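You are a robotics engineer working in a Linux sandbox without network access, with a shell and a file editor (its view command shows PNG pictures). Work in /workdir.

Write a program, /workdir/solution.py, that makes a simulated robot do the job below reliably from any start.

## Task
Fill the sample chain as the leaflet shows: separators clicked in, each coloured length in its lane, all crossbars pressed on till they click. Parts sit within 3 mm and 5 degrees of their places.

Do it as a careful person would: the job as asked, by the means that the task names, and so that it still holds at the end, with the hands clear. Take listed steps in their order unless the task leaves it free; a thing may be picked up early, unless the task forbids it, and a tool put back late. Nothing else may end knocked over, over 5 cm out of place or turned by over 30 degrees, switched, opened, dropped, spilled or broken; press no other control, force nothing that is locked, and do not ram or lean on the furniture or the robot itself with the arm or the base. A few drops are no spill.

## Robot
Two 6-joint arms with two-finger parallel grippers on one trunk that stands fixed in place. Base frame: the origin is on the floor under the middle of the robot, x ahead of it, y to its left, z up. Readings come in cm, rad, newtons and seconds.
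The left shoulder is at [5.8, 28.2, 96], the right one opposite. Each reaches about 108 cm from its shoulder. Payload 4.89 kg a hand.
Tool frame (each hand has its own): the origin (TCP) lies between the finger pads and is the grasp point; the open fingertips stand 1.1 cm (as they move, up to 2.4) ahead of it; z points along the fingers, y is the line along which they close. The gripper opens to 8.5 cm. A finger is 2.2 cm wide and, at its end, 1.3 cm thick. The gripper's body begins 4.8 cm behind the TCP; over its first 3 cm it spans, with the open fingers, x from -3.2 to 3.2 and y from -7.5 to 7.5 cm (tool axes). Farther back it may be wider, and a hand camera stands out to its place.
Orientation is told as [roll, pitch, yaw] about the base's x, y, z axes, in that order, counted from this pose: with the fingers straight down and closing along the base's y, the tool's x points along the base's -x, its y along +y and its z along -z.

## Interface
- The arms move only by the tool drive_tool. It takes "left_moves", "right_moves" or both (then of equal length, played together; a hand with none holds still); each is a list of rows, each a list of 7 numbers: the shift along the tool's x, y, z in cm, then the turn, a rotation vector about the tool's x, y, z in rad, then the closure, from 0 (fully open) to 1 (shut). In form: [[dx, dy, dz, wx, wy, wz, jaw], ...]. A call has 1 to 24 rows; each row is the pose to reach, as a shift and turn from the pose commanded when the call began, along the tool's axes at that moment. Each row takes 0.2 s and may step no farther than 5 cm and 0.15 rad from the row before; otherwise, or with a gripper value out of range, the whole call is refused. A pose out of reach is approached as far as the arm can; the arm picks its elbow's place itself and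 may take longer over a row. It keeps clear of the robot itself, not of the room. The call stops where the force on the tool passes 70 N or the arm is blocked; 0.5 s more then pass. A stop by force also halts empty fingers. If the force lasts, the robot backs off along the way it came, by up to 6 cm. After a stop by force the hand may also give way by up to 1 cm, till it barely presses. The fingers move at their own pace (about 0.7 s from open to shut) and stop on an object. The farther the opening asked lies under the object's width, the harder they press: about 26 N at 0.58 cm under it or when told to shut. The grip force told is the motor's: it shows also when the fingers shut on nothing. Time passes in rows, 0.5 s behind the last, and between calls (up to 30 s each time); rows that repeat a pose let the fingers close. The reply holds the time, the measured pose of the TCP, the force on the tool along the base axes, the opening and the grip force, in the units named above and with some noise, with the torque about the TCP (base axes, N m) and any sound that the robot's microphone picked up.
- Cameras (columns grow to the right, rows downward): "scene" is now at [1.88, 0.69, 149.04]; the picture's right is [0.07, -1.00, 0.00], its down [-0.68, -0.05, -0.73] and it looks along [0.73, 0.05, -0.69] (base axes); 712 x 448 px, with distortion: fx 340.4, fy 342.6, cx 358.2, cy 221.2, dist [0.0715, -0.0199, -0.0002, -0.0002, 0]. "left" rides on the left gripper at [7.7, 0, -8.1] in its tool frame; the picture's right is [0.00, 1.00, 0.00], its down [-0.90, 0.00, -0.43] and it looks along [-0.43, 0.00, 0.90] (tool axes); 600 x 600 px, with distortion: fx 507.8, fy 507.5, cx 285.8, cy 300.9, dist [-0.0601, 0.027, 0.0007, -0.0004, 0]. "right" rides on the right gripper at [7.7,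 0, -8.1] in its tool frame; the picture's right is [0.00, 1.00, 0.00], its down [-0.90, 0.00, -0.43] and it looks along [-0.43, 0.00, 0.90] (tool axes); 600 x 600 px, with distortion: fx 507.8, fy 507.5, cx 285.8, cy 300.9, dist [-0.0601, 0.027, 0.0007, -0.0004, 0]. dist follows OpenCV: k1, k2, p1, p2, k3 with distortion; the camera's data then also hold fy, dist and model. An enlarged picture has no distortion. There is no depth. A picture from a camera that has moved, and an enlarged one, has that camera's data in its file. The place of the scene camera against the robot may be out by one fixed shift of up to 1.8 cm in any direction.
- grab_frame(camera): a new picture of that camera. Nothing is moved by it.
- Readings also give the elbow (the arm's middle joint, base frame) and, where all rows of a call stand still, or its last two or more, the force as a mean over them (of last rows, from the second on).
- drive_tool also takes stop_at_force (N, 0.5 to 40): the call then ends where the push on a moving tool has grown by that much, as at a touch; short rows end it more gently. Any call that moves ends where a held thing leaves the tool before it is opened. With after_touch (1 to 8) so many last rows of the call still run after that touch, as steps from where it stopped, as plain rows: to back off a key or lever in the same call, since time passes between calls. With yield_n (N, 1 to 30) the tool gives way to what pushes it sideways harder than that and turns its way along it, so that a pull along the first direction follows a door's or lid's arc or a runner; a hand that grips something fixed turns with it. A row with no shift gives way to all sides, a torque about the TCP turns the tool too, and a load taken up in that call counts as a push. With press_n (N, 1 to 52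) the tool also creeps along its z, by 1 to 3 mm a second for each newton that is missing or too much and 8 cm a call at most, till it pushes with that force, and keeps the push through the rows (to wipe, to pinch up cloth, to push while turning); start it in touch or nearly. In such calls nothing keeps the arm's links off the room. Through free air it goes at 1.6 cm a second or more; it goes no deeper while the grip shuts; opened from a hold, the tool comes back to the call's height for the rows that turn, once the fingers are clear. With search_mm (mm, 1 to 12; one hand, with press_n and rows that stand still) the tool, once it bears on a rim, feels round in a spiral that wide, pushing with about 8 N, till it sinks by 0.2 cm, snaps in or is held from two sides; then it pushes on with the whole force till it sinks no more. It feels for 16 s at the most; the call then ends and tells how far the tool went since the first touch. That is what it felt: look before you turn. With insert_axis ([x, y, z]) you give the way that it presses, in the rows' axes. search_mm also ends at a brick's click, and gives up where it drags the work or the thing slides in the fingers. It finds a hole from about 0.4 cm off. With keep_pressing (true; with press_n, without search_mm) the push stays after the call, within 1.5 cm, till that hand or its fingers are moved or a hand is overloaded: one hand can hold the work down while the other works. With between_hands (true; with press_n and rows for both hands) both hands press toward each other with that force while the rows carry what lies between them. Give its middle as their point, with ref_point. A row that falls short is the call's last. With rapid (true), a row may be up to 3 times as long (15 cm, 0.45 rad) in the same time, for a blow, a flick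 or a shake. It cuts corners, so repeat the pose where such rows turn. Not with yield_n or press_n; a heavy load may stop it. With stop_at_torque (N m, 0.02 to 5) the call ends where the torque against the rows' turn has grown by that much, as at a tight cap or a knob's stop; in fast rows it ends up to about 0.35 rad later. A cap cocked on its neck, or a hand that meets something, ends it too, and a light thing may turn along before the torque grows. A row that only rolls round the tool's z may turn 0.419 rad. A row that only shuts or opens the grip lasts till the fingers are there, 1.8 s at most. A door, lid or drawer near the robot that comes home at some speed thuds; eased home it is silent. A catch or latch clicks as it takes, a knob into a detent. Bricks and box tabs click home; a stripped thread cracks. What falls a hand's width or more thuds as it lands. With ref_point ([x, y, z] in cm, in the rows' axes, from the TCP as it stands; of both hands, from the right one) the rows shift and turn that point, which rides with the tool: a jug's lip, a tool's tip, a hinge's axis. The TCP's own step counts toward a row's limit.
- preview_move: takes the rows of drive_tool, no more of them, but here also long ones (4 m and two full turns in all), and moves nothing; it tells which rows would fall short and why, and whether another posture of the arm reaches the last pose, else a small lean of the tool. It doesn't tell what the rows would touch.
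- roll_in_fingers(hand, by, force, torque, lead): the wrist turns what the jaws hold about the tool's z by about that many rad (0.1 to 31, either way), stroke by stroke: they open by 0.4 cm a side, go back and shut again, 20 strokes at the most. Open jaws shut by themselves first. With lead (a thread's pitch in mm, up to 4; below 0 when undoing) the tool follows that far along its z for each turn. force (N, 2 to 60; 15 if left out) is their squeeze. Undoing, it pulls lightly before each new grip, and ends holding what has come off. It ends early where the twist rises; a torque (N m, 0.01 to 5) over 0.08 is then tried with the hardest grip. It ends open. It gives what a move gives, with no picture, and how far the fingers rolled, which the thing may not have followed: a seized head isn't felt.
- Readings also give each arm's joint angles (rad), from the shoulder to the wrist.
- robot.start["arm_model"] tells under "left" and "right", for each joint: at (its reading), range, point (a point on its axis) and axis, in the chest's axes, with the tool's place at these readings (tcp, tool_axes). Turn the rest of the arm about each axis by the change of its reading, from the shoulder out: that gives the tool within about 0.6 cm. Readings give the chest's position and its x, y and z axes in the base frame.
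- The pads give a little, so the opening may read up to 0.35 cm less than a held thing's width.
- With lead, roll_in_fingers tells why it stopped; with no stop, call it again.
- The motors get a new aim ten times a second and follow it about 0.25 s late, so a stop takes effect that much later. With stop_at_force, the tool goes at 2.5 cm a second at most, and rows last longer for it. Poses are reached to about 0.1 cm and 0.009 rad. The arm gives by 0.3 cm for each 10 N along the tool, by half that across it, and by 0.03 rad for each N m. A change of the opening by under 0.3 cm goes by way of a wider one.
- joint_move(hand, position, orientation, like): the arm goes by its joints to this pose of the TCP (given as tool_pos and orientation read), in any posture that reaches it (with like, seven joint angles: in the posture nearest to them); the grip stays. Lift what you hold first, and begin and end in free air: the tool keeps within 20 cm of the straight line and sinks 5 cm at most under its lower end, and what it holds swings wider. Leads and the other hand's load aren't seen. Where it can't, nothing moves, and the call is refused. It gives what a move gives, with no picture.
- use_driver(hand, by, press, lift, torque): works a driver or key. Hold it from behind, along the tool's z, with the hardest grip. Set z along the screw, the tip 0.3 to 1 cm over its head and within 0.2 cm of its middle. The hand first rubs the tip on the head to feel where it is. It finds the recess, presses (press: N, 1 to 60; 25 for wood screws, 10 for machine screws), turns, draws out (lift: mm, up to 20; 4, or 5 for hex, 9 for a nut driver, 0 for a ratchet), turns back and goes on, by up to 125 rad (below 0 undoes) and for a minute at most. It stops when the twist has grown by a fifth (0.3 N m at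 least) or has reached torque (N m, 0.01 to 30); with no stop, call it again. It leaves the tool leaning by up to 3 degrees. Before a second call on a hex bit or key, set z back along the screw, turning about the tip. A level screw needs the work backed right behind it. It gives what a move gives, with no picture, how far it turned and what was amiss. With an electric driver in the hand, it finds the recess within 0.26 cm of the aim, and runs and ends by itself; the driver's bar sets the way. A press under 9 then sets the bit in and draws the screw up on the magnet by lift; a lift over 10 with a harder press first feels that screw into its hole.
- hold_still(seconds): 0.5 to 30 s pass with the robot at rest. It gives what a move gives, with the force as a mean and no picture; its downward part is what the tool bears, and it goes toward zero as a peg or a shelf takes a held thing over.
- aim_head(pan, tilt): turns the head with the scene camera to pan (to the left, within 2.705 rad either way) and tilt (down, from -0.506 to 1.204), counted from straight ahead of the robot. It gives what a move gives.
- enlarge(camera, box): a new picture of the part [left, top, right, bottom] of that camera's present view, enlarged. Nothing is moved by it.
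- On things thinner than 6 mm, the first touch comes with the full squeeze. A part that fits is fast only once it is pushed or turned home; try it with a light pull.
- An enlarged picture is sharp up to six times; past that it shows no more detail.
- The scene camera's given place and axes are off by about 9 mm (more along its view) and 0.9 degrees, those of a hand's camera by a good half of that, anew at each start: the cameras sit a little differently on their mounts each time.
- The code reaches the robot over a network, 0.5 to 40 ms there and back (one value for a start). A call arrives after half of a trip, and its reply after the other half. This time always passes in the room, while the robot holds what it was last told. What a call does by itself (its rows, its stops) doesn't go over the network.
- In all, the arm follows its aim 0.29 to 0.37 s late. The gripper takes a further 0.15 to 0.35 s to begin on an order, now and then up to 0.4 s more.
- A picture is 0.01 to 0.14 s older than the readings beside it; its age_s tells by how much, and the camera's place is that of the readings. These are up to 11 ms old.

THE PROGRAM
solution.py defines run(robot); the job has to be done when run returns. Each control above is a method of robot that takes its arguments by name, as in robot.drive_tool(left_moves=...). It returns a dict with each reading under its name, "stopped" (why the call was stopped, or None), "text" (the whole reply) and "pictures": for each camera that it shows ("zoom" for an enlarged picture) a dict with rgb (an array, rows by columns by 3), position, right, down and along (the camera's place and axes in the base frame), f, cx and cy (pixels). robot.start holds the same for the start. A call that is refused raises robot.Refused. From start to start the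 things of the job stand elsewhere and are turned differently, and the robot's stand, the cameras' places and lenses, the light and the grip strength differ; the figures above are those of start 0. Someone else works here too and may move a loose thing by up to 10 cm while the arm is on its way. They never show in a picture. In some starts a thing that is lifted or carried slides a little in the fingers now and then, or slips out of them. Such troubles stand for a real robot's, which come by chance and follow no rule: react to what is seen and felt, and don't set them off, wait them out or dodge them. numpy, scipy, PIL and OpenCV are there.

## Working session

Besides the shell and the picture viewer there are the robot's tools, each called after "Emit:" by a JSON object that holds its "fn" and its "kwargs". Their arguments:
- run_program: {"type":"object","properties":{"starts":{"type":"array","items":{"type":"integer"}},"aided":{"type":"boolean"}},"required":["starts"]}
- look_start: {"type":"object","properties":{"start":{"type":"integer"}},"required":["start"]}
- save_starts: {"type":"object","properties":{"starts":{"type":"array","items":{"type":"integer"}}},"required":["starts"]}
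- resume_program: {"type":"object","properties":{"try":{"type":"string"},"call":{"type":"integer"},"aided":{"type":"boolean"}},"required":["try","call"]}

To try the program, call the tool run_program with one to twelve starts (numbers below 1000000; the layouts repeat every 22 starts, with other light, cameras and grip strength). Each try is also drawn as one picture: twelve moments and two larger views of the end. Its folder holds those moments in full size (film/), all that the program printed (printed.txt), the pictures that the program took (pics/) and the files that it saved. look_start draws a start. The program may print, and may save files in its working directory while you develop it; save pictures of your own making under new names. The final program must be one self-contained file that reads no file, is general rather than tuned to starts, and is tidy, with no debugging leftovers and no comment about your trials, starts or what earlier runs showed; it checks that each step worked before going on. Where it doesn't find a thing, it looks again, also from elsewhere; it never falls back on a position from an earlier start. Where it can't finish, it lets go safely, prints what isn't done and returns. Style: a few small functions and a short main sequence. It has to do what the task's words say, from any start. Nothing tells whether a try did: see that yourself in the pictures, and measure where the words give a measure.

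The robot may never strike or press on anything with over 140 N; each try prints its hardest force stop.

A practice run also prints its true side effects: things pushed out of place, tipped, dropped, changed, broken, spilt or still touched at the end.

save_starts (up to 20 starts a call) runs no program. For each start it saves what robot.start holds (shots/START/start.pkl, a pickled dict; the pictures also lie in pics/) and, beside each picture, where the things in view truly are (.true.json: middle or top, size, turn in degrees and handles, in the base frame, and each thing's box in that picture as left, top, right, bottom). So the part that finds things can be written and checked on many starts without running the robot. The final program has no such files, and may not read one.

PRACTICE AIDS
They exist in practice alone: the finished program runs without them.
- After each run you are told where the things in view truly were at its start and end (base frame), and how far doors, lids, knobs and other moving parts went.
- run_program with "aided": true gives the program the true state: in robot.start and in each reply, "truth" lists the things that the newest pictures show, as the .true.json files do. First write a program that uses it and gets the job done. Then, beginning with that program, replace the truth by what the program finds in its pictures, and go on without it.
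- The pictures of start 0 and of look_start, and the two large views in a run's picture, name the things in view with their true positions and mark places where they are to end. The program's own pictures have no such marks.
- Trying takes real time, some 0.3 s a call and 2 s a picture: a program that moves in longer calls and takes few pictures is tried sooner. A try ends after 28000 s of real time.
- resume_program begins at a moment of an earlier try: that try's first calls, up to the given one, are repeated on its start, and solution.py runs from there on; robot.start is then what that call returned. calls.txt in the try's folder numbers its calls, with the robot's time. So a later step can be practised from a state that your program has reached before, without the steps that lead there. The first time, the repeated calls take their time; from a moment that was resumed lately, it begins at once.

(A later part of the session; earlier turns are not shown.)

```bash
cd /workdir && cut -c1-175 runs/016_start2/log.txt | grep -v "check_sockets\|rack\|stand\|tray" | sed 's/ \+/ /g' | awk '/#671 let_go/{f=1} f'; echo ======; cut -c1-185 runs/016_start0/log.txt | grep -v "check_sockets" | sed 's/ \+/ /g' | grep -i "crossbar\|Trying\|stop_at\|put_\|rack" | grep -v "separator \[" | head -90
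```

```text
 #671 let_go
#721 find crossbar x3
 #729 measure r crossbar sup 0.92 (15.11 -42.48 0.07 | yaw 45 xz -0.00 yz -0.16 zz -0.99) moved 1.79 2.7s T:err [ 0.06 -0.03 0.11] yaw 135.0 tilt 180
 #736 measure r crossbar sup 0.90 (-10.48 -19.79 0.05 | yaw 92 xz 0.00 yz 0.26 zz -0.97) moved 1.52 2.4s T:err [-0.11 0.09 0.08] yaw 2.0 tilt 180
 #744 measure r crossbar sup 0.89 (28.81 -28.84 1.41 | yaw 20 xz 0.00 yz 0.17 zz 0.99) moved 1.41 2.3s T:err [-0.02 0.15 0.17] yaw 110.0 tilt 0
#781 t1712 real 2457 cpu 209 ADVANCE crossbar [0. 0. 5.] seated 12
 #791 measure l crossbar sup 0.90 (-10.67 -19.73 0.06 | yaw 92 xz 0.00 yz 0.04 zz -1.00) moved 0.20 2.6s T:err [-0.02 -0.08 0.11] yaw 2.0 tilt 180
 #791 PICK right crossbar cost 5.72 open 3.4 toolz [ 0.01 0.57 -0.82] held [1.83 0. 4.53] -> (-2.00 0.00 14.00 | yaw 0 xz 1.00 yz 0.00 zz 0.00)
 #795 pick fit crossbar sup 0.99 step [-0.07 0.15 0.01 -0. -0. 0. ] T:err [-0.01 0.08 0.11] yaw 2.0 tilt 180
 #802 hand_over
 #821 gauge fit crossbar sup 0.95 step [-0.09 -0.12 0. -0. -0. 0. ] T:err [ 0.03 -0.1 -0.08] yaw -89.0 tilt 3
 #827 t1814 l {'press_n': 20, 'search_mm': 4} at [0.62 0.02 6.53] load [-0. 0.07 4.86] F [0.8 0.1 1.4] w 2.0 snap stopped in row 4 (left hand): it sank and bears again, 
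#829 t1816 real 2605 cpu 217 ADVANCE crossbar [ 0. 11.2 5. ] seated 13
 #838 measure r crossbar sup 0.97 (15.11 -42.48 0.00 | yaw 45 xz -0.00 yz -0.16 zz -0.99) moved 0.07 2.3s T:err [ 0.07 -0.04 0.04] yaw 135.0 tilt 180
 #838 DRAG right at [ 15.96 -42.1 2.99] by [-3.12 -1.8 0. ]
#846 t1864 real 2658 cpu 224 ADVANCE crossbar [ 0. 11.2 5. ] seated 13
 #853 measure r crossbar sup 0.59 (9.98 -47.44 -0.01 | yaw 45 xz 0.00 yz -0.13 zz -0.99) moved 7.14 2.1s T:err [0.5 0.53 0.04] yaw 135.0 tilt 180
 #853 PICK right crossbar cost 7.69 open 5.2 toolz [-0.18 -0.47 -0.86] held [1.77 0. 4.61] -> (-2.00 0.00 14.00 | yaw 0 xz 1.00 yz 0.00 zz 0.00)
 #857 pick fit crossbar sup 0.69 step [ 0.01 0.01 -0. -0. 0. 0. ] T:err [0.52 0.53 0.04] yaw 135.0 tilt 180
Trying again: the fingers missed the crossbar.
 #863 let_go
#913 find crossbar x2
 #921 measure r crossbar sup 0.88 (9.22 -47.50 0.04 | yaw 52 xz -0.01 yz 0.00 zz -1.00) moved 1.67 2.7s T:err [-0.01 0.03 0.09] yaw 142.0 tilt 180
 #927 measure r crossbar sup 0.81 (28.76 -28.80 1.37 | yaw 20 xz -0.00 yz 0.05 zz 1.00) moved 1.36 2.8s T:err [-0.04 0.11 0.12] yaw 110.0 tilt 0
#964 t2130 real 3023 cpu 250 ADVANCE crossbar [ 0. 11.2 5. ] seated 13
 #971 measure r crossbar sup 0.98 (9.22 -47.51 0.01 | yaw 52 xz -0.00 yz -0.00 zz -1.00) moved 0.03 3.5s T:err [-0.01 0.03 0.06] yaw 142.0 tilt 180
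 #971 PICK right crossbar cost 5.59 open 3.4 toolz [-0.27 -0.34 -0.9 ] held [2.34 0. 4.06] -> (-2.00 0.00 14.00 | yaw 0 xz 1.00 yz 0.00 zz 0.00)
 #974 pick fit crossbar sup 1.00 step [-0.01 0.03 -0. 0. 0. 0. ] T:err [ 0. -0. 0.06] yaw 142.0 tilt 180
 #980 hand_over
 #999 gauge fit crossbar sup 1.00 step [-0.21 -0.08 0. -0. 0.01 0. ] T:err [ 0.04 -0.06 -0.06] yaw -90.0 tilt 1
 #1002 t2216 l {'press_n': 20, 'search_mm': 4} at [ 0.82 11.28 6.66] load [ 0.09 11.29 4.94] F [-0.9 0.5 3.4] w 1.99 snap stopped in row 4 (left hand): it sank and bears
#1004 t2218 real 3157 cpu 257 ADVANCE crossbar [ 0. -11.2 5. ] seated 14
 #1013 measure r crossbar sup 0.87 (28.77 -28.77 1.34 | yaw 20 xz 0.00 yz -0.01 zz 1.00) moved 0.05 2.3s T:err [-0.01 0.11 0.09] yaw 110.0 tilt 0
 #1013 DRAG right at [ 29.88 -28.77 3.97] by [-3.6 0. 0. ]
 #1019 t2260 r {'stop_at_force': 2} at [ 29.9 -28.83 4.08] load None F [0.8 0.3 0.2] w 0.02 None stopped in row 11 (right hand): the force on the tool changed by as much 
#1022 t2269 real 3218 cpu 263 ADVANCE crossbar [ 0. -11.2 5. ] seated 14
 #1029 measure r crossbar sup 0.89 (25.06 -28.79 1.34 | yaw 20 xz -0.00 yz 0.05 zz 1.00) moved 3.71 2.5s T:err [-0.04 0.14 0.09] yaw 110.0 tilt 0
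 #1029 PICK right crossbar cost 0.48 open 3.4 toolz [ 0.17 0.11 -0.98] held [-1.42 0. 2. ] -> (0.00 -11.20 5.00 | yaw 0 xz 0.00 yz 0.00 zz 1.00)
 #1031 pick fit crossbar sup 0.98 step [ 0.04 -0.02 0. 0. -0. -0. ] T:err [0.01 0.13 0.09] yaw 110.0 tilt 0
 #1040 gauge fit crossbar sup 0.26 step [-0.11 0.03 0.01 0. 0.01 -0. ] T:err [-0.1 0.09 0.04] yaw 90.0 tilt 3
 #1046 t2316 r {'press_n': 20, 'search_mm': 4} at [ -1.77 -11.29 6.68] load [ 0.08 -11.28 5.01] F [-0.1 -0.5 2. ] w 2.01 snap stopped in row 4 (right hand): it sank an
The chain is filled.
 #1048 let_go
END #1053 real 3290 cpu 268
======
#80 find rack x1
 #89 measure l rack sup 0.51 (18.41 -0.91 0.40 | yaw 99 xz -0.00 yz -0.00 zz 1.00) moved 0.72 0.6s T:err [ 0.1 -0.24 0.15] yaw -81.0 tilt 0
 #99 measure r rack sup 0.18 (10.18 -7.19 0.40 | yaw 9 xz -0.00 yz 0.00 zz 1.00) moved 0.71 0.6s T:err [-8.21 -6.44 0.15] yaw -81.0 tilt 0
 #105 measure r rack sup 0.13 (28.48 -4.77 0.40 | yaw 6 xz -0.00 yz -0.00 zz 1.00) moved 1.23 0.4s T:err [10.09 -4.01 0.15] yaw -81.0 tilt 0
#105 find crossbar x5
 #111 measure r crossbar sup 0.84 (23.95 -32.03 1.37 | yaw 150 xz -0.01 yz 0.10 zz 1.00) moved 1.65 2.0s T:err [-0. -0.03 0.12] yaw -120.0 tilt 0
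 #118 measure r crossbar sup 0.78 (-0.29 -13.07 2.33 | yaw 88 xz -0.00 yz 0.00 zz 1.00) moved 1.11 2.5s T:err [0.01 0. 0.08] yaw -2.0 tilt 0
 #125 measure r crossbar sup 0.83 (-6.02 -32.21 2.12 | yaw 109 xz -0.17 yz -0.00 zz 0.99) moved 1.90 2.8s T:err [-0.01 0.07 0.08] yaw 19.0 tilt 9
 #132 measure r crossbar sup 0.46 (0.03 -28.60 2.51 | yaw 123 xz -0.01 yz 0.16 zz 0.99) moved 5.08 2.9s T:err [-2.28 3.31 0.17] yaw 33.0 tilt 0
 #141 measure l crossbar sup 0.58 (-6.69 -4.18 1.77 | yaw 90 xz -0.05 yz 0.30 zz -0.95) moved 0.75 2.0s T:err [-6.49 8.81 0.79] yaw -2.0 tilt 0
 #151 measure r crossbar sup 0.52 (0.27 -5.71 1.71 | yaw 0 xz -0.00 yz -0.02 zz -1.00) moved 3.16 1.8s T:err [0.57 7.35 0.76] yaw -2.0 tilt 0
 #160 measure l crossbar sup 0.46 (1.30 5.60 5.46 | yaw -0 xz -0.00 yz 0.14 zz -0.99) moved 4.66 2.3s T:err [ 1.7 18.65 4.5 ] yaw -2.0 tilt 0
#175 find rack x1
 #182 measure l rack sup 0.57 (18.38 -0.69 0.40 | yaw 99 xz 0.00 yz -0.00 zz 1.00) moved 0.33 0.6s T:err [ 0.07 -0.02 0.15] yaw -81.0 tilt 0
#182 find crossbar x1
 #192 measure r crossbar sup 0.76 (2.27 -31.97 2.41 | yaw 123 xz -0.00 yz 0.10 zz 1.00) moved 1.30 2.8s T:err [-0.01 -0.04 0.06] yaw 33.0 tilt 0
 #199 measure r crossbar sup 0.80 (-0.19 -13.07 2.42 | yaw 88 xz -0.00 yz 0.27 zz 0.96) moved 0.13 2.4s T:err [-0.07 0.01 0.19] yaw -2.0 tilt 0
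 #199 PICK right crossbar cost 0.88 open 3.4 toolz [-0.08 0. -1. ] held [-1. 0. 1.5] -> (3.00 -22.00 1.30 | yaw 0 xz 0.00 yz 0.00 zz 1.00)
 #201 pick fit crossbar sup 0.74 step [ 0.04 0.01 -0. -0. 0. 0. ] T:err [-0.08 0.05 0.19] yaw -2.0 tilt 0
 #206 t477 r {'stop_at_force': 4} at [ -0.12 -14.02 4.36] load None F [-0.2 -0.8 0.8] w 3.45 None stopped in row 4 (right hand): the force on the tool changed by as much as was ask
Trying again: something is in the hand's way.
#257 find rack x1
 #266 measure l rack sup 0.50 (18.43 -0.91 0.40 | yaw 99 xz -0.00 yz -0.00 zz 1.00) moved 0.73 0.7s T:err [ 0.12 -0.24 0.15] yaw -81.0 tilt 0
 #276 measure r rack sup 0.20 (10.15 -7.22 0.40 | yaw 10 xz 0.00 yz 0.00 zz 1.00) moved 0.27 0.6s T:err [-8.24 -6.46 0.15] yaw -81.0 tilt 0
 #284 measure r rack sup 0.13 (28.79 -4.71 0.40 | yaw 6 xz -0.00 yz -0.00 zz 1.00) moved 1.31 0.6s T:err [10.4 -3.95 0.15] yaw -81.0 tilt 0
#284 find crossbar x5
 #290 measure r crossbar sup 0.87 (23.93 -32.10 1.35 | yaw 150 xz -0.01 yz -0.05 zz 1.00) moved 1.63 2.3s T:err [ 0.03 -0.02 0.1 ] yaw -120.0 tilt 0
 #297 measure r crossbar sup 0.71 (-0.27 -13.08 2.32 | yaw 88 xz -0.01 yz 0.10 zz 0.99) moved 1.10 2.0s T:err [-0.04 -0. 0.07] yaw -2.0 tilt 0
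 #304 measure r crossbar sup 0.84 (-6.04 -32.21 2.10 | yaw 109 xz -0.17 yz -0.00 zz 0.99) moved 1.87 2.2s T:err [-0.02 0.07 0.05] yaw 19.0 tilt 9
 #311 measure r crossbar sup 0.45 (0.15 -28.81 2.54 | yaw 123 xz -0.01 yz 0.18 zz 0.98) moved 5.15 2.4s T:err [-2.16 3.09 0.2 ] yaw 33.0 tilt 0
 #320 measure l crossbar sup 0.57 (-6.71 -4.18 1.74 | yaw 90 xz -0.05 yz 0.30 zz -0.95) moved 0.74 1.7s T:err [-6.5 8.81 0.76] yaw -2.0 tilt 0
 #327 measure l crossbar sup 0.00 (3.93 -1.17 0.12 | yaw 89 xz -0.08 yz 0.00 zz -1.00) moved 1.74 1.5s T:err [ 4.32 11.84 -0.83] yaw -2.0 tilt 0
 #337 measure r crossbar sup 0.30 (1.32 -10.60 5.80 | yaw 179 xz 0.10 yz 0.13 zz -0.99) moved 5.69 2.1s T:err [1.68 2.39 4.84] yaw -2.0 tilt 0
#350 find rack x1
 #357 measure l rack sup 0.56 (18.40 -0.76 0.40 | yaw 99 xz -0.00 yz -0.00 zz 1.00) moved 0.26 0.7s T:err [ 0.09 -0.09 0.15] yaw -81.0 tilt 0
#357 find crossbar x1
 #367 measure r crossbar sup 0.77 (2.31 -31.91 2.48 | yaw 123 xz -0.01 yz 0.26 zz 0.97) moved 1.39 2.3s T:err [-0.05 -0.03 0.15] yaw 33.0 tilt 0
 #374 measure r crossbar sup 0.81 (-0.23 -13.08 2.33 | yaw 88 xz 0.00 yz 0.12 zz 0.99) moved 0.05 2.7s T:err [-0.01 -0. 0.09] yaw -2.0 tilt 0
 #374 PICK right crossbar cost 0.58 open 3.4 toolz [-0.12 0. -0.99] held [-1. 0. 1.65] -> (3.00 -22.00 1.30 | yaw 0 xz 0.00 yz 0.00 zz 1.00)
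 #376 pick fit crossbar sup 0.64 step [ 0. 0.07 -0.01 -0. -0. -0. ] T:err [-0.08 -0. 0.09] yaw -2.0 tilt 0
 #381 t889 r {'stop_at_force': 4} at [ 0.03 -14.1 4.64] load None F [-1. -0.4 2.3] w 3.36 None stopped in row 5 (right hand): the force on the tool changed by as much as was ask
Trying again: something is in the hand's way.
#432 find rack x1
 #441 measure l rack sup 0.55 (18.40 -0.70 0.40 | yaw 99 xz 0.00 yz -0.00 zz 1.00) moved 0.90 0.6s T:err [ 0.09 -0.03 0.15] yaw -81.0 tilt 0
#441 find crossbar x5
 #450 measure r crossbar sup 0.85 (23.94 -32.02 1.37 | yaw 150 xz -0.01 yz 0.02 zz 1.00) moved 1.65 3.1s T:err [0.02 0.02 0.12] yaw -120.0 tilt 0
 #457 measure r crossbar sup 0.78 (-0.29 -13.07 2.34 | yaw 88 xz -0.00 yz 0.02 zz 1.00) moved 1.13 2.6s T:err [-0.01 0. 0.1 ] yaw -2.0 tilt 0
 #465 measure r crossbar sup 0.81 (-6.00 -32.21 2.08 | yaw 109 xz -0.17 yz 0.05 zz 0.98) moved 2.68 2.7s T:err [-0.02 0.06 0.04] yaw 19.0 tilt 9
 #474 measure l crossbar sup 0.57 (-6.72 -4.14 2.04 | yaw 90 xz 0.01 yz 0.30 zz -0.95) moved 0.79 2.0s T:err [-6.51 8.81 1.06] yaw -2.0 tilt 0
 #484 measure r crossbar sup 0.43 (0.49 -5.80 1.94 | yaw -0 xz 0.00 yz 0.28 zz -0.96) moved 2.98 2.0s T:err [0.79 7.45 0.96] yaw -2.0 tilt 0
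 #493 measure l crossbar sup 0.46 (1.31 5.60 5.46 | yaw -0 xz -0.00 yz 0.14 zz -0.99) moved 4.65 1.9s T:err [ 1.71 18.65 4.5 ] yaw -2.0 tilt 0
 #503 measure r crossbar sup 0.00 (-7.17 -28.81 1.51 | yaw 109 xz -0.15 yz 0.00 zz 0.99) moved 1.29 1.9s T:err [-1.17 3.48 -0.54] yaw 19.0 tilt 9
#516 find crossbar x1
 #526 measure r crossbar sup 0.82 (2.22 -32.00 2.44 | yaw 123 xz -0.00 yz 0.00 zz 1.00) moved 1.30 2.3s T:err [-0.01 -0.03 0.09] yaw 33.0 tilt 0
 #533 measure r crossbar sup 0.81 (-0.21 -13.09 2.39 | yaw 88 xz -0.00 yz 0.16 zz 0.99) moved 0.10 2.6s T:err [-0.02 -0.01 0.15] yaw -2.0 tilt 0
 #533 PICK right crossbar cost 0.80 open 3.4 toolz [-0.16 0.2 -0.97] held [-2.41 0. 2.2 ] -> (3.00 -22.00 1.30 | yaw 0 xz 0.00 yz 0.00 zz 1.00)
 #535 pick fit crossbar sup 0.66 step [ 0.04 0.09 -0.02 -0. 0. 0. ] T:err [-0.11 0.03 0.15] yaw -2.0 tilt 0
 #542 put_down
 #545 t1278 r {'stop_at_force': 1.5} at [ 0.12 -21.98 3.23] load [ 2.97 -21.97 1.46] F [0.6 0.3 1.2] w 2.03 None stopped in row 9 (right hand): the force on the tool changed by 
 #557 measure l crossbar sup 0.63 (-6.82 -4.16 2.66 | yaw 90 xz 0.01 yz -0.15 zz 0.99) moved 0.62 1.6s T:err [-9.52 17.91 1.42] yaw -90.0 tilt 0
 #573 measure l crossbar sup 0.65 (-6.79 -4.03 0.80 | yaw 90 xz -0.02 yz 0.15 zz -0.99) moved 1.87 1.5s T:err [-9.68 18.04 0.84] yaw -90.0 tilt 0
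 #577 t1359 l {'stop_at_force': 2} at [-7.2 -4.07 3.5 ] load None F [ 0.2 -0.6 0.6] w 0.0 None stopped in row 14 (left hand): the force on the tool changed by as much as was asked;
 #587 measure l crossbar sup 0.60 (-6.70 -6.63 1.62 | yaw 90 xz 0.10 yz 0.30 zz -0.95) moved 2.73 1.6s T:err [-9.69 15.37 1.64] yaw -90.0 tilt 0
 #604 measure r crossbar sup 0.65 (-6.83 -6.06 1.47 | yaw 90 xz 0.17 yz 0.00 zz -0.99) moved 0.61 1.7s T:err [-9.74 16.01 1.51] yaw -90.0 tilt 0
 #619 measure r crossbar sup 0.64 (-6.74 -6.40 0.94 | yaw 90 xz -0.01 yz 0.30 zz -0.95) moved 0.64 1.9s T:err [-9.85 15.78 0.96] yaw -90.0 tilt 0
 #626 t1476 r {'stop_at_force': 2} at [-7.17 -6.41 3.72] load None F [0. 0.2 1.7] w 0.0 None stopped in row 13 (right hand): the force on the tool changed by as much as was asked; t
 #636 measure r crossbar sup 0.65 (-6.72 -6.89 0.94 | yaw 90 xz -0.02 yz 0.28 zz -0.96) moved 0.49 1.5s T:err [-9.81 15.29 0.96] yaw -90.0 tilt 0
 #643 t1517 r {'stop_at_force': 2} at [-7.18 -6.93 3.73] load None F [ 0.2 -0.2 1.1] w 0.0 None stopped in row 14 (right hand): the force on the tool changed by as much as was asked
 #653 measure r crossbar sup 0.59 (-6.88 -6.53 1.41 | yaw 90 xz 0.14 yz -0.02 zz -0.99) moved 0.62 1.3s T:err [-9.78 15.55 1.45] yaw -90.0 tilt 0
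 #668 measure r crossbar sup 0.64 (-6.78 -6.53 1.43 | yaw 90 xz 0.16 yz 0.13 zz -0.98) moved 0.10 1.3s T:err [-9.78 15.54 1.47] yaw -90.0 tilt 0
 #683 measure r crossbar sup 0.51 (-6.74 -5.85 0.89 | yaw 89 xz 0.23 yz 0.40 zz -0.89) moved 0.87 1.9s T:err [-9.92 16.19 0.86] yaw -90.0 tilt 0
Trying again: the crossbar is not where it was.
#735 find rack x1
 #744 measure l rack sup 0.56 (18.39 -0.71 0.40 | yaw 99 xz 0.00 yz -0.00 zz 1.00) moved 0.88 0.6s T:err [ 0.08 -0.05 0.15] yaw -81.0 tilt 0
#744 find crossbar x5
 #753 measure r crossbar sup 0.88 (2.93 -22.26 1.35 | yaw 180 xz -0.01 yz -0.11 zz 0.99) moved 1.37 2.6s T:err [ 0.02 -0.01 0.1 ] yaw -90.0 tilt 0
 #759 measure r crossbar sup 0.87 (23.94 -32.02 1.35 | yaw 150 xz -0.01 yz 0.03 zz 1.00) moved 1.65 2.2s T:err [0.01 0.01 0.1 ] yaw -120.0 tilt 0
 #766 measure r crossbar sup 0.83 (-6.04 -32.23 2.09 | yaw 109 xz -0.17 yz -0.02 zz 0.99) moved 1.88 2.2s T:err [-0.01 0.06 0.05] yaw 19.0 tilt 9
 #773 measure r crossbar sup 0.50 (-0.05 -28.47 2.52 | yaw 123 xz -0.02 yz 0.14 zz 0.99) moved 5.04 3.1s T:err [-2.35 3.44 0.18] yaw 33.0 tilt 0
 #782 measure l crossbar sup 0.41 (-6.61 -6.57 2.40 | yaw 85 xz 0.15 yz 0.14 zz -0.98) moved 3.17 1.9s T:err [-9.51 15.41 2.43] yaw -90.0 tilt 0
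 #792 measure r crossbar sup 0.54 (0.16 -5.70 1.76 | yaw 0 xz -0.00 yz -0.02 zz -1.00) moved 3.27 1.9s T:err [-2.75 16.46 1.81] yaw -90.0 tilt 0
 #801 measure l crossbar sup 0.43 (0.31 5.52 1.47 | yaw 3 xz 0.13 yz 0.00 zz -0.99) moved 3.10 1.6s T:err [-2.57 27.58 1.52] yaw -90.0 tilt 0
#815 find crossbar x2
 #825 measure r crossbar sup 0.82 (2.23 -32.02 2.45 | yaw 123 xz 0.00 yz 0.00 zz 1.00) moved 1.29 2.1s T:err [ 0.01 -0.05 0.1 ] yaw 33.0 tilt 0
 #832 measure r crossbar sup 0.90 (2.17 -32.01 2.43 | yaw 123 xz -0.00 yz -0.08 zz 1.00) moved 2.14 2.2s T:err [-0. -0.01 0.08] yaw 33.0 tilt 0
 #841 measure l crossbar sup 0.57 (37.19 55.74 0.14 | yaw 90 xz -0.02 yz 0.89 zz 0.45) moved 1.89 2.7s T:err [33.81 77.8 -0.75] yaw -90.0 tilt 0
 #1020 t2348 l {'stop_at_force': 2} at [1.59 8.4 5.27] load None F [-0.4 0.6 0.7] w 0.0 None stopped in row 14 (left hand): the force on the tool changed by as much as was asked; t
#1112 t2541 real 3530 cpu 344 ADVANCE crossbar [ 0. -5.6 5. ] seated 10
 #1122 measure r crossbar sup 0.85 (2.93 -22.12 1.33 | yaw -0 xz 0.01 yz -0.17 zz 0.99) moved 0.14 2.5s T:err [ 0.02 -0.05 0.09] yaw -90.0 tilt 0
 #1122 PICK right crossbar cost 0.63 open 3.4 toolz [ 0.2 -0.17 -0.96] held [0.09 0. 1.84] -> (0.00 -5.60 5.00 | yaw 0 xz 0.00 yz 0.00 zz 1.00)
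```

```bash
cd /workdir; ls; wc -l src/*.py dev/*.py
```

```text
dev
pics
runs
shots
solution.py
src
start0
tmp
    95 src/a_core.py
   141 src/b_things.py
   182 src/c_pictures.py
   165 src/d_arms.py
    91 src/e_chain.py
    64 src/f_parts.py
   103 src/g_plan.py
    89 src/h_bench.py
   242 src/i_actions.py
    47 src/z_main.py
    28 dev/ba.py
    20 dev/ba2.py
    86 dev/dbg.py
    15 dev/e1.py
    18 dev/e10.py
    35 dev/e11.py
    12 dev/e12.py
    13 dev/e2.py
    10 dev/e3.py
    31 dev/e4.py
    47 dev/e5.py
    13 dev/e6.py
    25 dev/e7.py
    84 dev/e8.py
    60 dev/e9.py
    23 dev/fake.py
     6 dev/g1.py
    26 dev/mk.py
    43 dev/off.py
    14 dev/vant.py
    52 dev/vw.py
    69 dev/xlib.py
  1949 total
```

```bash
cd /workdir; cat src/a_core.py src/b_things.py src/c_pictures.py
```

```text
"""Fill the sample chain: six separators, four coloured lengths, five crossbars.

Lengths are in cm. All poses are 4 x 4 matrices in the chain's frame: origin on the bench
under the chain's middle, x across the chain (away from the robot), y along it, z up.
"""
import contextlib
import functools
import itertools
from collections import namedtuple
from dataclasses import dataclass

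import cv2
import numpy as np
from scipy.optimize import least_squares
from scipy.spatial.transform import Rotation

X, Y, Z = np.eye(3)
BENCH_HEIGHT = 74.0
FINGERS_DOWN = np.diag([-1.0, 1.0, -1.0, 1.0])
FULL_OPENING = 8.5
SAFE_Z = 6.5

FLOOR_Z, WALL_Z = 1.6, 5.0
LINKS = (-11.2, -5.6, 0.0, 5.6, 11.2)
SCREWS = np.array([[sx * x, sy * y, z] for x, y, z in ((6.9, 11.2, 2.5), (6.8, 17.3, 1.5))
                   for sx in (-1, 1) for sy in (-1, 1)])


class Failed(Exception):
    """A step did not work."""


# ---------------------------------------------------------------- geometry

def unit(v):
    return np.asarray(v, float) / (np.linalg.norm(v, axis=-1, keepdims=True) + 1e-12)


def dot(a, b):
    return np.sum(a * b, axis=-1)


def pose(place=(0, 0, 0), axes=np.eye(3)):
    result = np.zeros(np.broadcast_shapes(np.shape(place)[:-1], np.shape(axes)[:-2]) + (4, 4))
    result[..., :3, :3], result[..., :3, 3], result[..., 3, 3] = axes, place, 1
    return result


def slide(direction, by=1.0):
    return pose(np.multiply.outer(by, direction))


def spin(axis, by=1.0):
    return pose(axes=Rotation.from_rotvec(np.multiply.outer(by, axis)).as_matrix())


def step(six):
    """The pose of a shift and a rotation vector."""
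    return slide(six[:3]) @ spin(six[3:])


def step_of(p):
    return np.r_[p[:3, 3], Rotation.from_matrix(p[:3, :3]).as_rotvec()]


def angle_between(a, b):
    return np.arccos(np.clip((np.sum(a[..., :3, :3] * b[..., :3, :3], axis=(-1, -2)) - 1) / 2, -1, 1))


inverse = np.linalg.inv


def apply(p, points):
    """The points moved by a pose, or by each of many poses."""
    return np.asarray(points, float) @ np.swapaxes(p[..., :3, :3], -1, -2) + (p[:, None] if p.ndim > 2 else p)[..., :3, 3]


def lifted(p, by):
    return slide(Z, by) @ p


def span(low, high, spacing):
    return np.linspace(low, high, int(np.ceil(abs(high - low) / spacing - 1e-6)) + 1)


def lattice(*values):
    return np.stack(np.meshgrid(*values, indexing="ij"), -1).reshape(-1, len(values)).astype(float)


def plane(xs, ys, z):
    return lattice(xs, ys, [z]).reshape(len(xs), len(ys), 3)


CAMERA = slide([7.7, 0.0, -8.1]) @ spin(Y, -0.447) @ spin(Z, np.pi / 2)
EITHER_WAY = spin(Z, [0, np.pi])


# ---------------------------------------------------------------- the things on the bench

def boxes(*sizes):
    """Boxes given as (middle x, middle y, length in x, length in y, bottom, top)."""
    return np.array([[[x - a / 2, y - b / 2, low], [x + a / 2, y + b / 2, high]] for x, y, a, b, low, high in sizes])


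def skin(shape, spacing):
    """Points all over the boxes' faces."""
    grids = [(lattice(*(span(a, b, spacing) for a, b in box.T)), box) for box in shape]
    return np.vstack([grid[np.isclose(grid[:, None], box).any((1, 2))] for grid, box in grids])


def ray_entry(box, origins, directions):
    """How far each ray goes till it enters the box; inf where it misses."""
    hits = (box - origins[..., None, :]) / (directions[..., None, :] + 1e-9)
    near, far = hits.min(-2).max(-1), hits.max(-2).min(-1)
    return np.where((near < far) & (far > 0), near, np.inf)


@dataclass(eq=False)
class Kind:
    """The form and colour of a thing. Its first box is its body; a part is gripped across that box's y."""
    name: str
    colour: str
    shape: np.ndarray
    depths: tuple = ()
    round: bool = False
    outlined: int = 1

    @property
    def size(self):
        return np.ptp(self.shape[0], axis=0)

    @property
    def rest(self):
        """The height of its origin when it stands on the bench."""
        return -self.shape[:, 0, 2].min()

    def points(self):
        return skin(self.shape, 0.4)

    def edges(self):
        """Points on the edges of the outlined boxes, each with its direction and its two faces' normals."""
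        found = []
        for box, a, first, second in itertools.product(self.shape[:self.outlined], range(3), (-1, 1), (-1, 1)):
            half, (along, b, c) = np.ptp(box, axis=0) / 2, np.roll(np.eye(3), -a, axis=0)
            for share in span(-1, 1, max(0.06, 0.15 / half[a]))[1:-1]:
                found.append((box.mean(0) + half * (share * along + first * b + second * c), along, first * b, second * c))
        return np.swapaxes(found, 0, 1)


@dataclass(eq=False)
class Thing:
    kind: Kind
    at: np.ndarray

    @property
    def place(self):
        return self.at[:3, 3]

    @property
    def points(self):
        return apply(self.at, self.kind.points)


CHAIN = Kind("chain", "dark", boxes(*[(side * 5.4, 0, 0.8, 32, 1.0, WALL_Z) for side in (-1, 1)],
                                    *[(0, link, 10, 2.4, 1.0, FLOOR_Z) for link in LINKS]))
PLATE = Kind("plate", "pale", boxes((0, 0, 15.8, 36.8, 0, 1.0), *[(x, y, 0.9, 0.9, 1.0, z) for x, y, z in SCREWS],
                                    *[(x, y, 2.2, 2.4, 1.0, 2.0) for x, y, z in SCREWS[:4]]))
BACKDROP = Kind("leaflet and bins", "pale", boxes((48, 0, 29, 54, 0, 3), (49, 0, 27, 54, 3, 8), (50, 0, 24, 150, 0, 12),
                                                  (50, 0, 24, 54, 12, 17), (52, 0, 20, 54, 17, 34)))
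SOCKETS = lattice([-4.5, 0, 4.5], [-2.8, 2.8], [3.3])
STAND = Kind("stand", "blue", boxes((0, 0, 14, 11, -0.6, 0), *[(x, y, 1.3, 2.4, 0, 0.6) for x, y, _ in SOCKETS]))
TRAY = Kind("tray", "yellow", boxes((0, 0, 22.4, 10, -0.4, 0), *[(0, y, 22.4, 0.8, 0, 1.4) for y in (-3.2, 3.2)]))
RACK = Kind("rack", "yellow", boxes((0, 0, 24, 14.4, -0.4, 0), *[(x, 0, 2, 14.4, 0, 1.9) for x in (-11, 11)]))
SEPARATOR = Kind("separator", "pale", boxes((0, 0, 0.4, 2.0, -2.5, 0), (0, 0, 0.7, 2.2, -2.7, -2.5),
                                            (0, 0, 0.4, 1.4, -3.2, -2.7)), (1.6, 1.2, 0.8, 0.55, 0.4, 0.3), outlined=3)
BAR = Kind("crossbar", "dark", boxes((0, 0, 11.6, 2.0, -0.6, 0), *[(x, 0, 0.36, 1.4, -1.3, -0.6) for x in (-4.8, 4.8)]),
           (0.9, 0.75, 0.6, 0.5, 0.4))

SLOTS = [slide([x, y, 4.3]) for y in (-5.6, 5.6) for x in (2.6, 0, -2.6)]
NOTCHES = [slide([0, link, WALL_Z]) for link in (-5.6, 5.6, 0.0, 11.2, -11.2)]
LANES = {Kind(f"{colour} length", colour, boxes((0, 0, 34, 2 * r, -r, r)), (r + 0.55, r + 0.35), round=True):
         slide([x, 0, FLOOR_Z + r]) @ spin(Z, np.pi / 2)
         for colour, r, x in (("blue", 0.6, -1.3), ("grey", 0.7, 1.3), ("orange", 0.8, -3.9), ("green", 0.6, 3.9))}
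FIXED = [Thing(kind, np.eye(4)) for kind in (CHAIN, PLATE, BACKDROP)]


def fingertip(opening):
    """How far the fingertips stand ahead of the TCP."""
    return np.sqrt(5.75 ** 2 - (opening / 2 - 0.57) ** 2) - 3.33


@functools.cache
def hand(opening):
    """The gripper as a kind of thing, in the tool's frame."""
    tip, half = fingertip(opening), opening / 2
    fingers = [(0, side * (half + 0.65), 2.2, 1.3, tip - 3.9, tip) for side in (-1, 1)]
    knuckles = [(0, side * (half + 1.55), 3.0, 3.1, tip - 6.0, tip - 4.1) for side in (-1, 1)]
    body = [(0, 0, 4, 12.6 + 0.32 * opening, -7.5, -3.4), (-0.8, 0, 9.4, 9, -12, -7.5), (7.8, 0, 4.2, 2.8, -12, -7.4)]
    kind = Kind("hand", "dark", boxes(*fingers, *knuckles, *body))
    kind.points = np.vstack([skin(kind.shape[:2], 0.45), skin(kind.shape[2:4], 1.0), skin(kind.shape[4:], 2.0)])
    return kind


class Relief:
    """The height of whatever stands on the bench, cell by cell."""

    CELL, CORNER = 0.1, np.array([-30.0, -85.0])

    def __init__(self, things):
        self.heights = np.zeros((800, 1700), np.float32)
        for thing in things:
            back = inverse(thing.at)
            for box in thing.kind.shape:
                corners = self.cells(apply(thing.at, lattice(*box.T)))
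                rows, columns = np.ix_(*map(np.arange, corners.min(0), corners.max(0) + 1))
                sky = plane(*(self.CORNER[k] + self.CELL * c.ravel() for k, c in enumerate((rows, columns))), 50.0)
                tops = 50.0 - ray_entry(box, apply(back, sky), -back[:3, 2])
                if thing.kind.round:
                    tops -= box[1, 1] - np.sqrt(np.maximum(box[1, 1] ** 2 - apply(back, sky)[..., 1] ** 2, 0))
                self.heights[rows, columns] = np.maximum(self.heights[rows, columns], tops)
        self.widened = functools.cache(self.widened)

    def cells(self, points):
        index = np.rint((points[..., :2] - self.CORNER) / self.CELL).astype(int)
        return np.clip(index, 0, np.subtract(self.heights.shape, 1))

    def widened(self, margin):
        size = 2 * int(round(margin / self.CELL)) + 1
        return cv2.dilate(self.heights, np.ones((size, size), np.uint8))

    def gap(self, points, margin):
        """How far the points stay above everything within the margin of them."""
        index = self.cells(points)
        return (points[..., 2] - self.widened(margin)[index[..., 0], index[..., 1]]).min(-1)


# ---------------------------------------------------------------- pictures

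HUES = {"orange": (20, 11), "yellow": (46, 14), "green": (120, 40), "blue": (218, 25)}


def ramp(values, zero, one):
    return np.clip((values - zero) / (one - zero), 0, 1).astype(np.float32)


class View:
    """An undistorted picture with the pose of its camera, and the hand if that shows in it."""

    def __init__(self, picture, eye, own=()):
        rgb = np.float32(picture["rgb"])
        self.grey = rgb.mean(2)
        self.colours = cv2.GaussianBlur(rgb, (0, 0), 0.8) / (np.percentile(rgb.max(2), 80) * eye.tint)
        self.f, self.centre = picture["f"], np.array([picture["cx"], picture["cy"]])
        axes = np.column_stack([picture["right"], picture["down"], picture["along"]])
        self.told = pose(picture["position"], Rotation.from_matrix(axes).as_matrix())
        self.eye, self.own = eye, list(own)
        self.likeness = functools.cache(self.likeness)

    @property
    def pose(self):
        return inverse(self.eye.chain) @ self.told @ self.eye.mount

    def project(self, points):
        q = apply(inverse(self.pose), points)
        return q[..., :2] / np.maximum(q[..., 2:], 1e-3) * self.f + self.centre

    def scale(self, points):
        """Pixels per cm at these points."""
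        return self.f / np.linalg.norm(points - self.pose[:3, 3], axis=-1)

    def sample(self, image, points, outside=0.0):
        uv = self.project(points).astype(np.float32)
        flat = uv.reshape(-1, 2)
        flat = np.resize(flat, (-(-len(flat) // 512), 512, 2))
        got = cv2.remap(image, flat, None, cv2.INTER_LINEAR, borderValue=(outside,) * 4)
        count = uv.size // 2
        return got.reshape((-1,) + image.shape[2:])[:count].reshape(uv.shape[:-1] + image.shape[2:])

    def likeness(self, colour):
        """1 where the picture has this colour, 0 where it hasn't."""
        hue, saturation, value = cv2.split(cv2.cvtColor(self.colours, cv2.COLOR_RGB2HSV))
        if colour in HUES:
            middle, width = HUES[colour]
            return ramp(abs(hue - middle), width * 1.2, width * 0.8) * ramp(saturation, 0.3, 0.45) * ramp(value, 0.1, 0.2)
        plain = ramp(saturation * value, 0.24, 0.14)
        if colour == "dark":
            return plain * ramp(value, 0.62, 0.46)
        return plain * (ramp(value, 0.08, 0.2) * ramp(value, 0.8, 0.66) if colour == "grey" else ramp(value, 0.2, 0.32))

    def clear_of(self, things, above=0.0):
        """1 in the parts of the picture that neither the hand nor these things' boxes above that height take up."""
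        mask, back = np.ones_like(self.grey), inverse(self.pose)
        for thing in [*things, *self.own]:
            for box in thing.kind.shape + np.array([[-1], [1]]) * (0 if thing.kind.round else 0.2):
                corners = apply(thing.at, lattice(*box.T))
                if apply(back, corners)[:, 2].min() > 1 and (corners[:, 2].max() > above or thing in self.own):
                    cv2.fillConvexPoly(mask, cv2.convexHull(np.int32(np.rint(self.project(corners)))), 0)
        return mask


class Eye:
    """A camera, with what has been learnt about its mount, its colour cast and the chain's place."""

    def __init__(self, robot, name, chain):
        self.robot, self.name, self.chain, self.mount = robot, name, chain, np.eye(4)
        self.lens, self.tint = robot.start["pictures"][name], np.ones(3, np.float32)

    def picture(self, told=None, points=None, own=()):
        """The whole view, or the part that holds the points (seen from the camera pose told)."""
        size = np.array(self.lens["rgb"].shape[1::-1], float)
        low, high = np.zeros(2), size
        if points is not None:
            q = apply(inverse(inverse(self.chain) @ told @ self.mount), points)
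            uv = q[:, :2] / np.maximum(q[:, 2:], 1.0) * self.lens["f"] + [self.lens["cx"], self.lens["cy"]]
            half = size / 2 * np.clip((np.ptp(uv, axis=0) / size).max(), 1 / 6, 1)
            middle = np.clip((uv.min(0) + uv.max(0)) / 2, half, size - half)
            low, high = middle - half, middle + half
        reply = self.robot.enlarge(camera=self.name, box=[int(round(c)) for c in (*low, *high)])
        return View(reply["pictures"]["zoom"], self, own)

    def balance(self, view):
        """Take the colour cast from the bare bench."""
        bench = view.colours[(view.likeness("pale") > 0.9) & (view.colours.max(2) > 0.75)]
        tint = np.median(bench, axis=0) * self.tint if len(bench) else self.tint
        self.tint = tint / tint.max()


def locate(kind, views, height, known=(), area=((-14, 36), (-66, 60))):
    """Yield the likeliest flat-lying poses of such a thing at that height, each with its score up to 1."""
    half = kind.size[:2] / 2
    cell = 0.3 if half[1] < 2 else 0.5
    rim = int(np.hypot(*half + 1.5) / cell)
    grid = plane(*(np.arange(a - rim * cell, b + rim * cell, cell) for a, b in area), height)
    masks = [view.clear_of(known) for view in views]
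    seen = sum(view.sample(mask, grid) for view, mask in zip(views, masks))
    alike = sum(view.sample(mask * view.likeness(kind.colour), grid) for view, mask in zip(views, masks))
    alike, unlike = np.array([alike, seen - alike]) / np.maximum(seen, 1)
    offsets, grid = plane(*[np.arange(-rim, rim + 1) * cell] * 2, 0), grid[rim:-rim, rim:-rim]
    best, yaws = np.zeros((2, *grid.shape[:2]), np.float32)
    for yaw in np.arange(0, np.pi, min(0.08, 0.5 / half[0])):
        outside = (abs(apply(spin(Z, -yaw), offsets)[..., :2]) - half).max(-1)
        inner, around = ramp(outside, 0, -cell), np.float32((outside > 0.5) & (outside < 1.3))
        score = (cv2.matchTemplate(alike, inner / inner.sum() - around / around.sum(), cv2.TM_CCORR)
                 - cv2.matchTemplate(unlike, inner / inner.sum() / 2, cv2.TM_CCORR))
        yaws[score > best] = yaw
        best = np.maximum(best, score)
    while best.max() > 0:
        cell = np.unravel_index(best.argmax(), best.shape)
        at = slide(grid[cell]) @ spin(Z, float(yaws[cell]))
        yield float(best[cell]), at
        best[(abs(apply(inverse(at), grid)[..., :2]) < half + [1.5, 1.0]).all(-1)] = 0


def outline(kind, camera):
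    """Points on the edges that the camera sees (all in the thing's frame), their normals, and which are contour."""
    if kind.round:
        length, radius, _ = kind.shape[0, 1]
        facing = unit(camera * [0, 1, 1])
        across = np.cross(facing, X)
        sides = lattice(span(-length, length, 0.5), [-radius, radius], [0])
        ends = lattice([-length, length], span(-0.25, 0.25, 0.05) * radius, [radius])
        ends[:, 2] *= np.sign(length - np.sign(ends[:, 0]) * camera[0])
        points = np.vstack([sides, ends]) @ [X, across, facing]
        tangents = np.repeat([X, across], [len(sides), len(ends)], axis=0)
        outward, faces = points * [0, 1, 1], np.ones(len(points))
        outward[len(sides):] = points[len(sides):] * X
    else:
        points, tangents, first, second = kind.edges
        outward, faces = first + second, sum(dot(face, camera - points) > 0 for face in (first, second))
    normals = unit(np.cross(tangents, points - camera))
    normals *= np.sign(dot(normals, outward))[:, None]
    return points[faces > 0], normals[faces > 0], faces[faces > 0] == 1


def edges_near(thing, view, reach, mask):
    """For each point of the outline: how far outward the picture has an edge, and how clear that is."""
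    points, normals, contour = outline(thing.kind, apply(inverse(thing.at), view.pose[:3, 3]))
    used = (view.sample(mask, apply(thing.at, points)) > 0.9) & (contour | (reach < 0.25))
    points, normals, contour = points[used], normals[used], contour[used]
    if not used.any():
        return points, normals, np.zeros(0), np.zeros(0), np.zeros(0)
    offsets = np.linspace(-reach, reach, 31)
    pixel = max(1.2 / float(view.scale(thing.place)), reach / 20)

    def along(image, by):
        return view.sample(image, apply(thing.at, points[:, None] + (offsets[:, None] + by) * normals[:, None]))

    strength = np.linalg.norm(along(view.colours, pixel) - along(view.colours, -pixel), axis=-1)
    strength *= along(mask, 2 * pixel) * along(mask, -2 * pixel)
    if thing.kind.colour != "pale":
        inner, outer = (along(view.likeness(thing.kind.colour), side * pixel) for side in (-2.5, 2.5))
        strength *= np.where(contour[:, None], np.clip(inner - outer, 0.2, 1), inner * outer)
    best = (strength * np.exp(-(offsets / reach) ** 2)).argmax(1)
    peak = strength * (abs(np.arange(31) - best[:, None]) <= 2)
    trust = np.where(normals @ thing.at[2, :3] < -0.25, 0.2, 1)
    return points, normals, peak ** 2 @ offsets / (dot(peak, peak) + 1e-9), ramp(peak.max(1), 0.02, 0.12), trust


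def fit(thing, views, freedom, reach=1.0, others=()):
    """Move the thing till its outline lies on edges in the pictures; returns the share that does.

    The columns of freedom are the steps, in the thing's frame, by which it may well be off.
    """
    start = thing.at
    masks = [view.clear_of(others, thing.place[2] + 0.3) for view in views]
    finest = max(0.12, 2.5 / min(float(view.scale(thing.place)) for view in views))
    for reach in np.maximum(reach * np.array([1, 1, 0.6, 0.35, 0.22, 0.15, 0]), finest):
        found = [edges_near(thing, view, reach, mask) for view, mask in zip(views, masks)]
        points, normals, gaps, clear, trust = map(np.concatenate, zip(*found))
        rows, change = np.hstack([normals, np.cross(points, normals)]), np.zeros(6)
        prior = reach ** 2 * inverse(freedom @ freedom.T)
        for _ in range(5):
            weighted = rows.T * clear * trust / (1 + (4 * (gaps - rows @ change) / reach) ** 2)
            change = np.linalg.solve(weighted @ rows + prior, weighted @ gaps - prior @ step_of(inverse(start) @ thing.at))
        thing.at = thing.at @ step(change)
    return float((clear * trust) @ (abs(gaps - rows @ change) < finest / 2) / max(trust.sum(), 30))
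```

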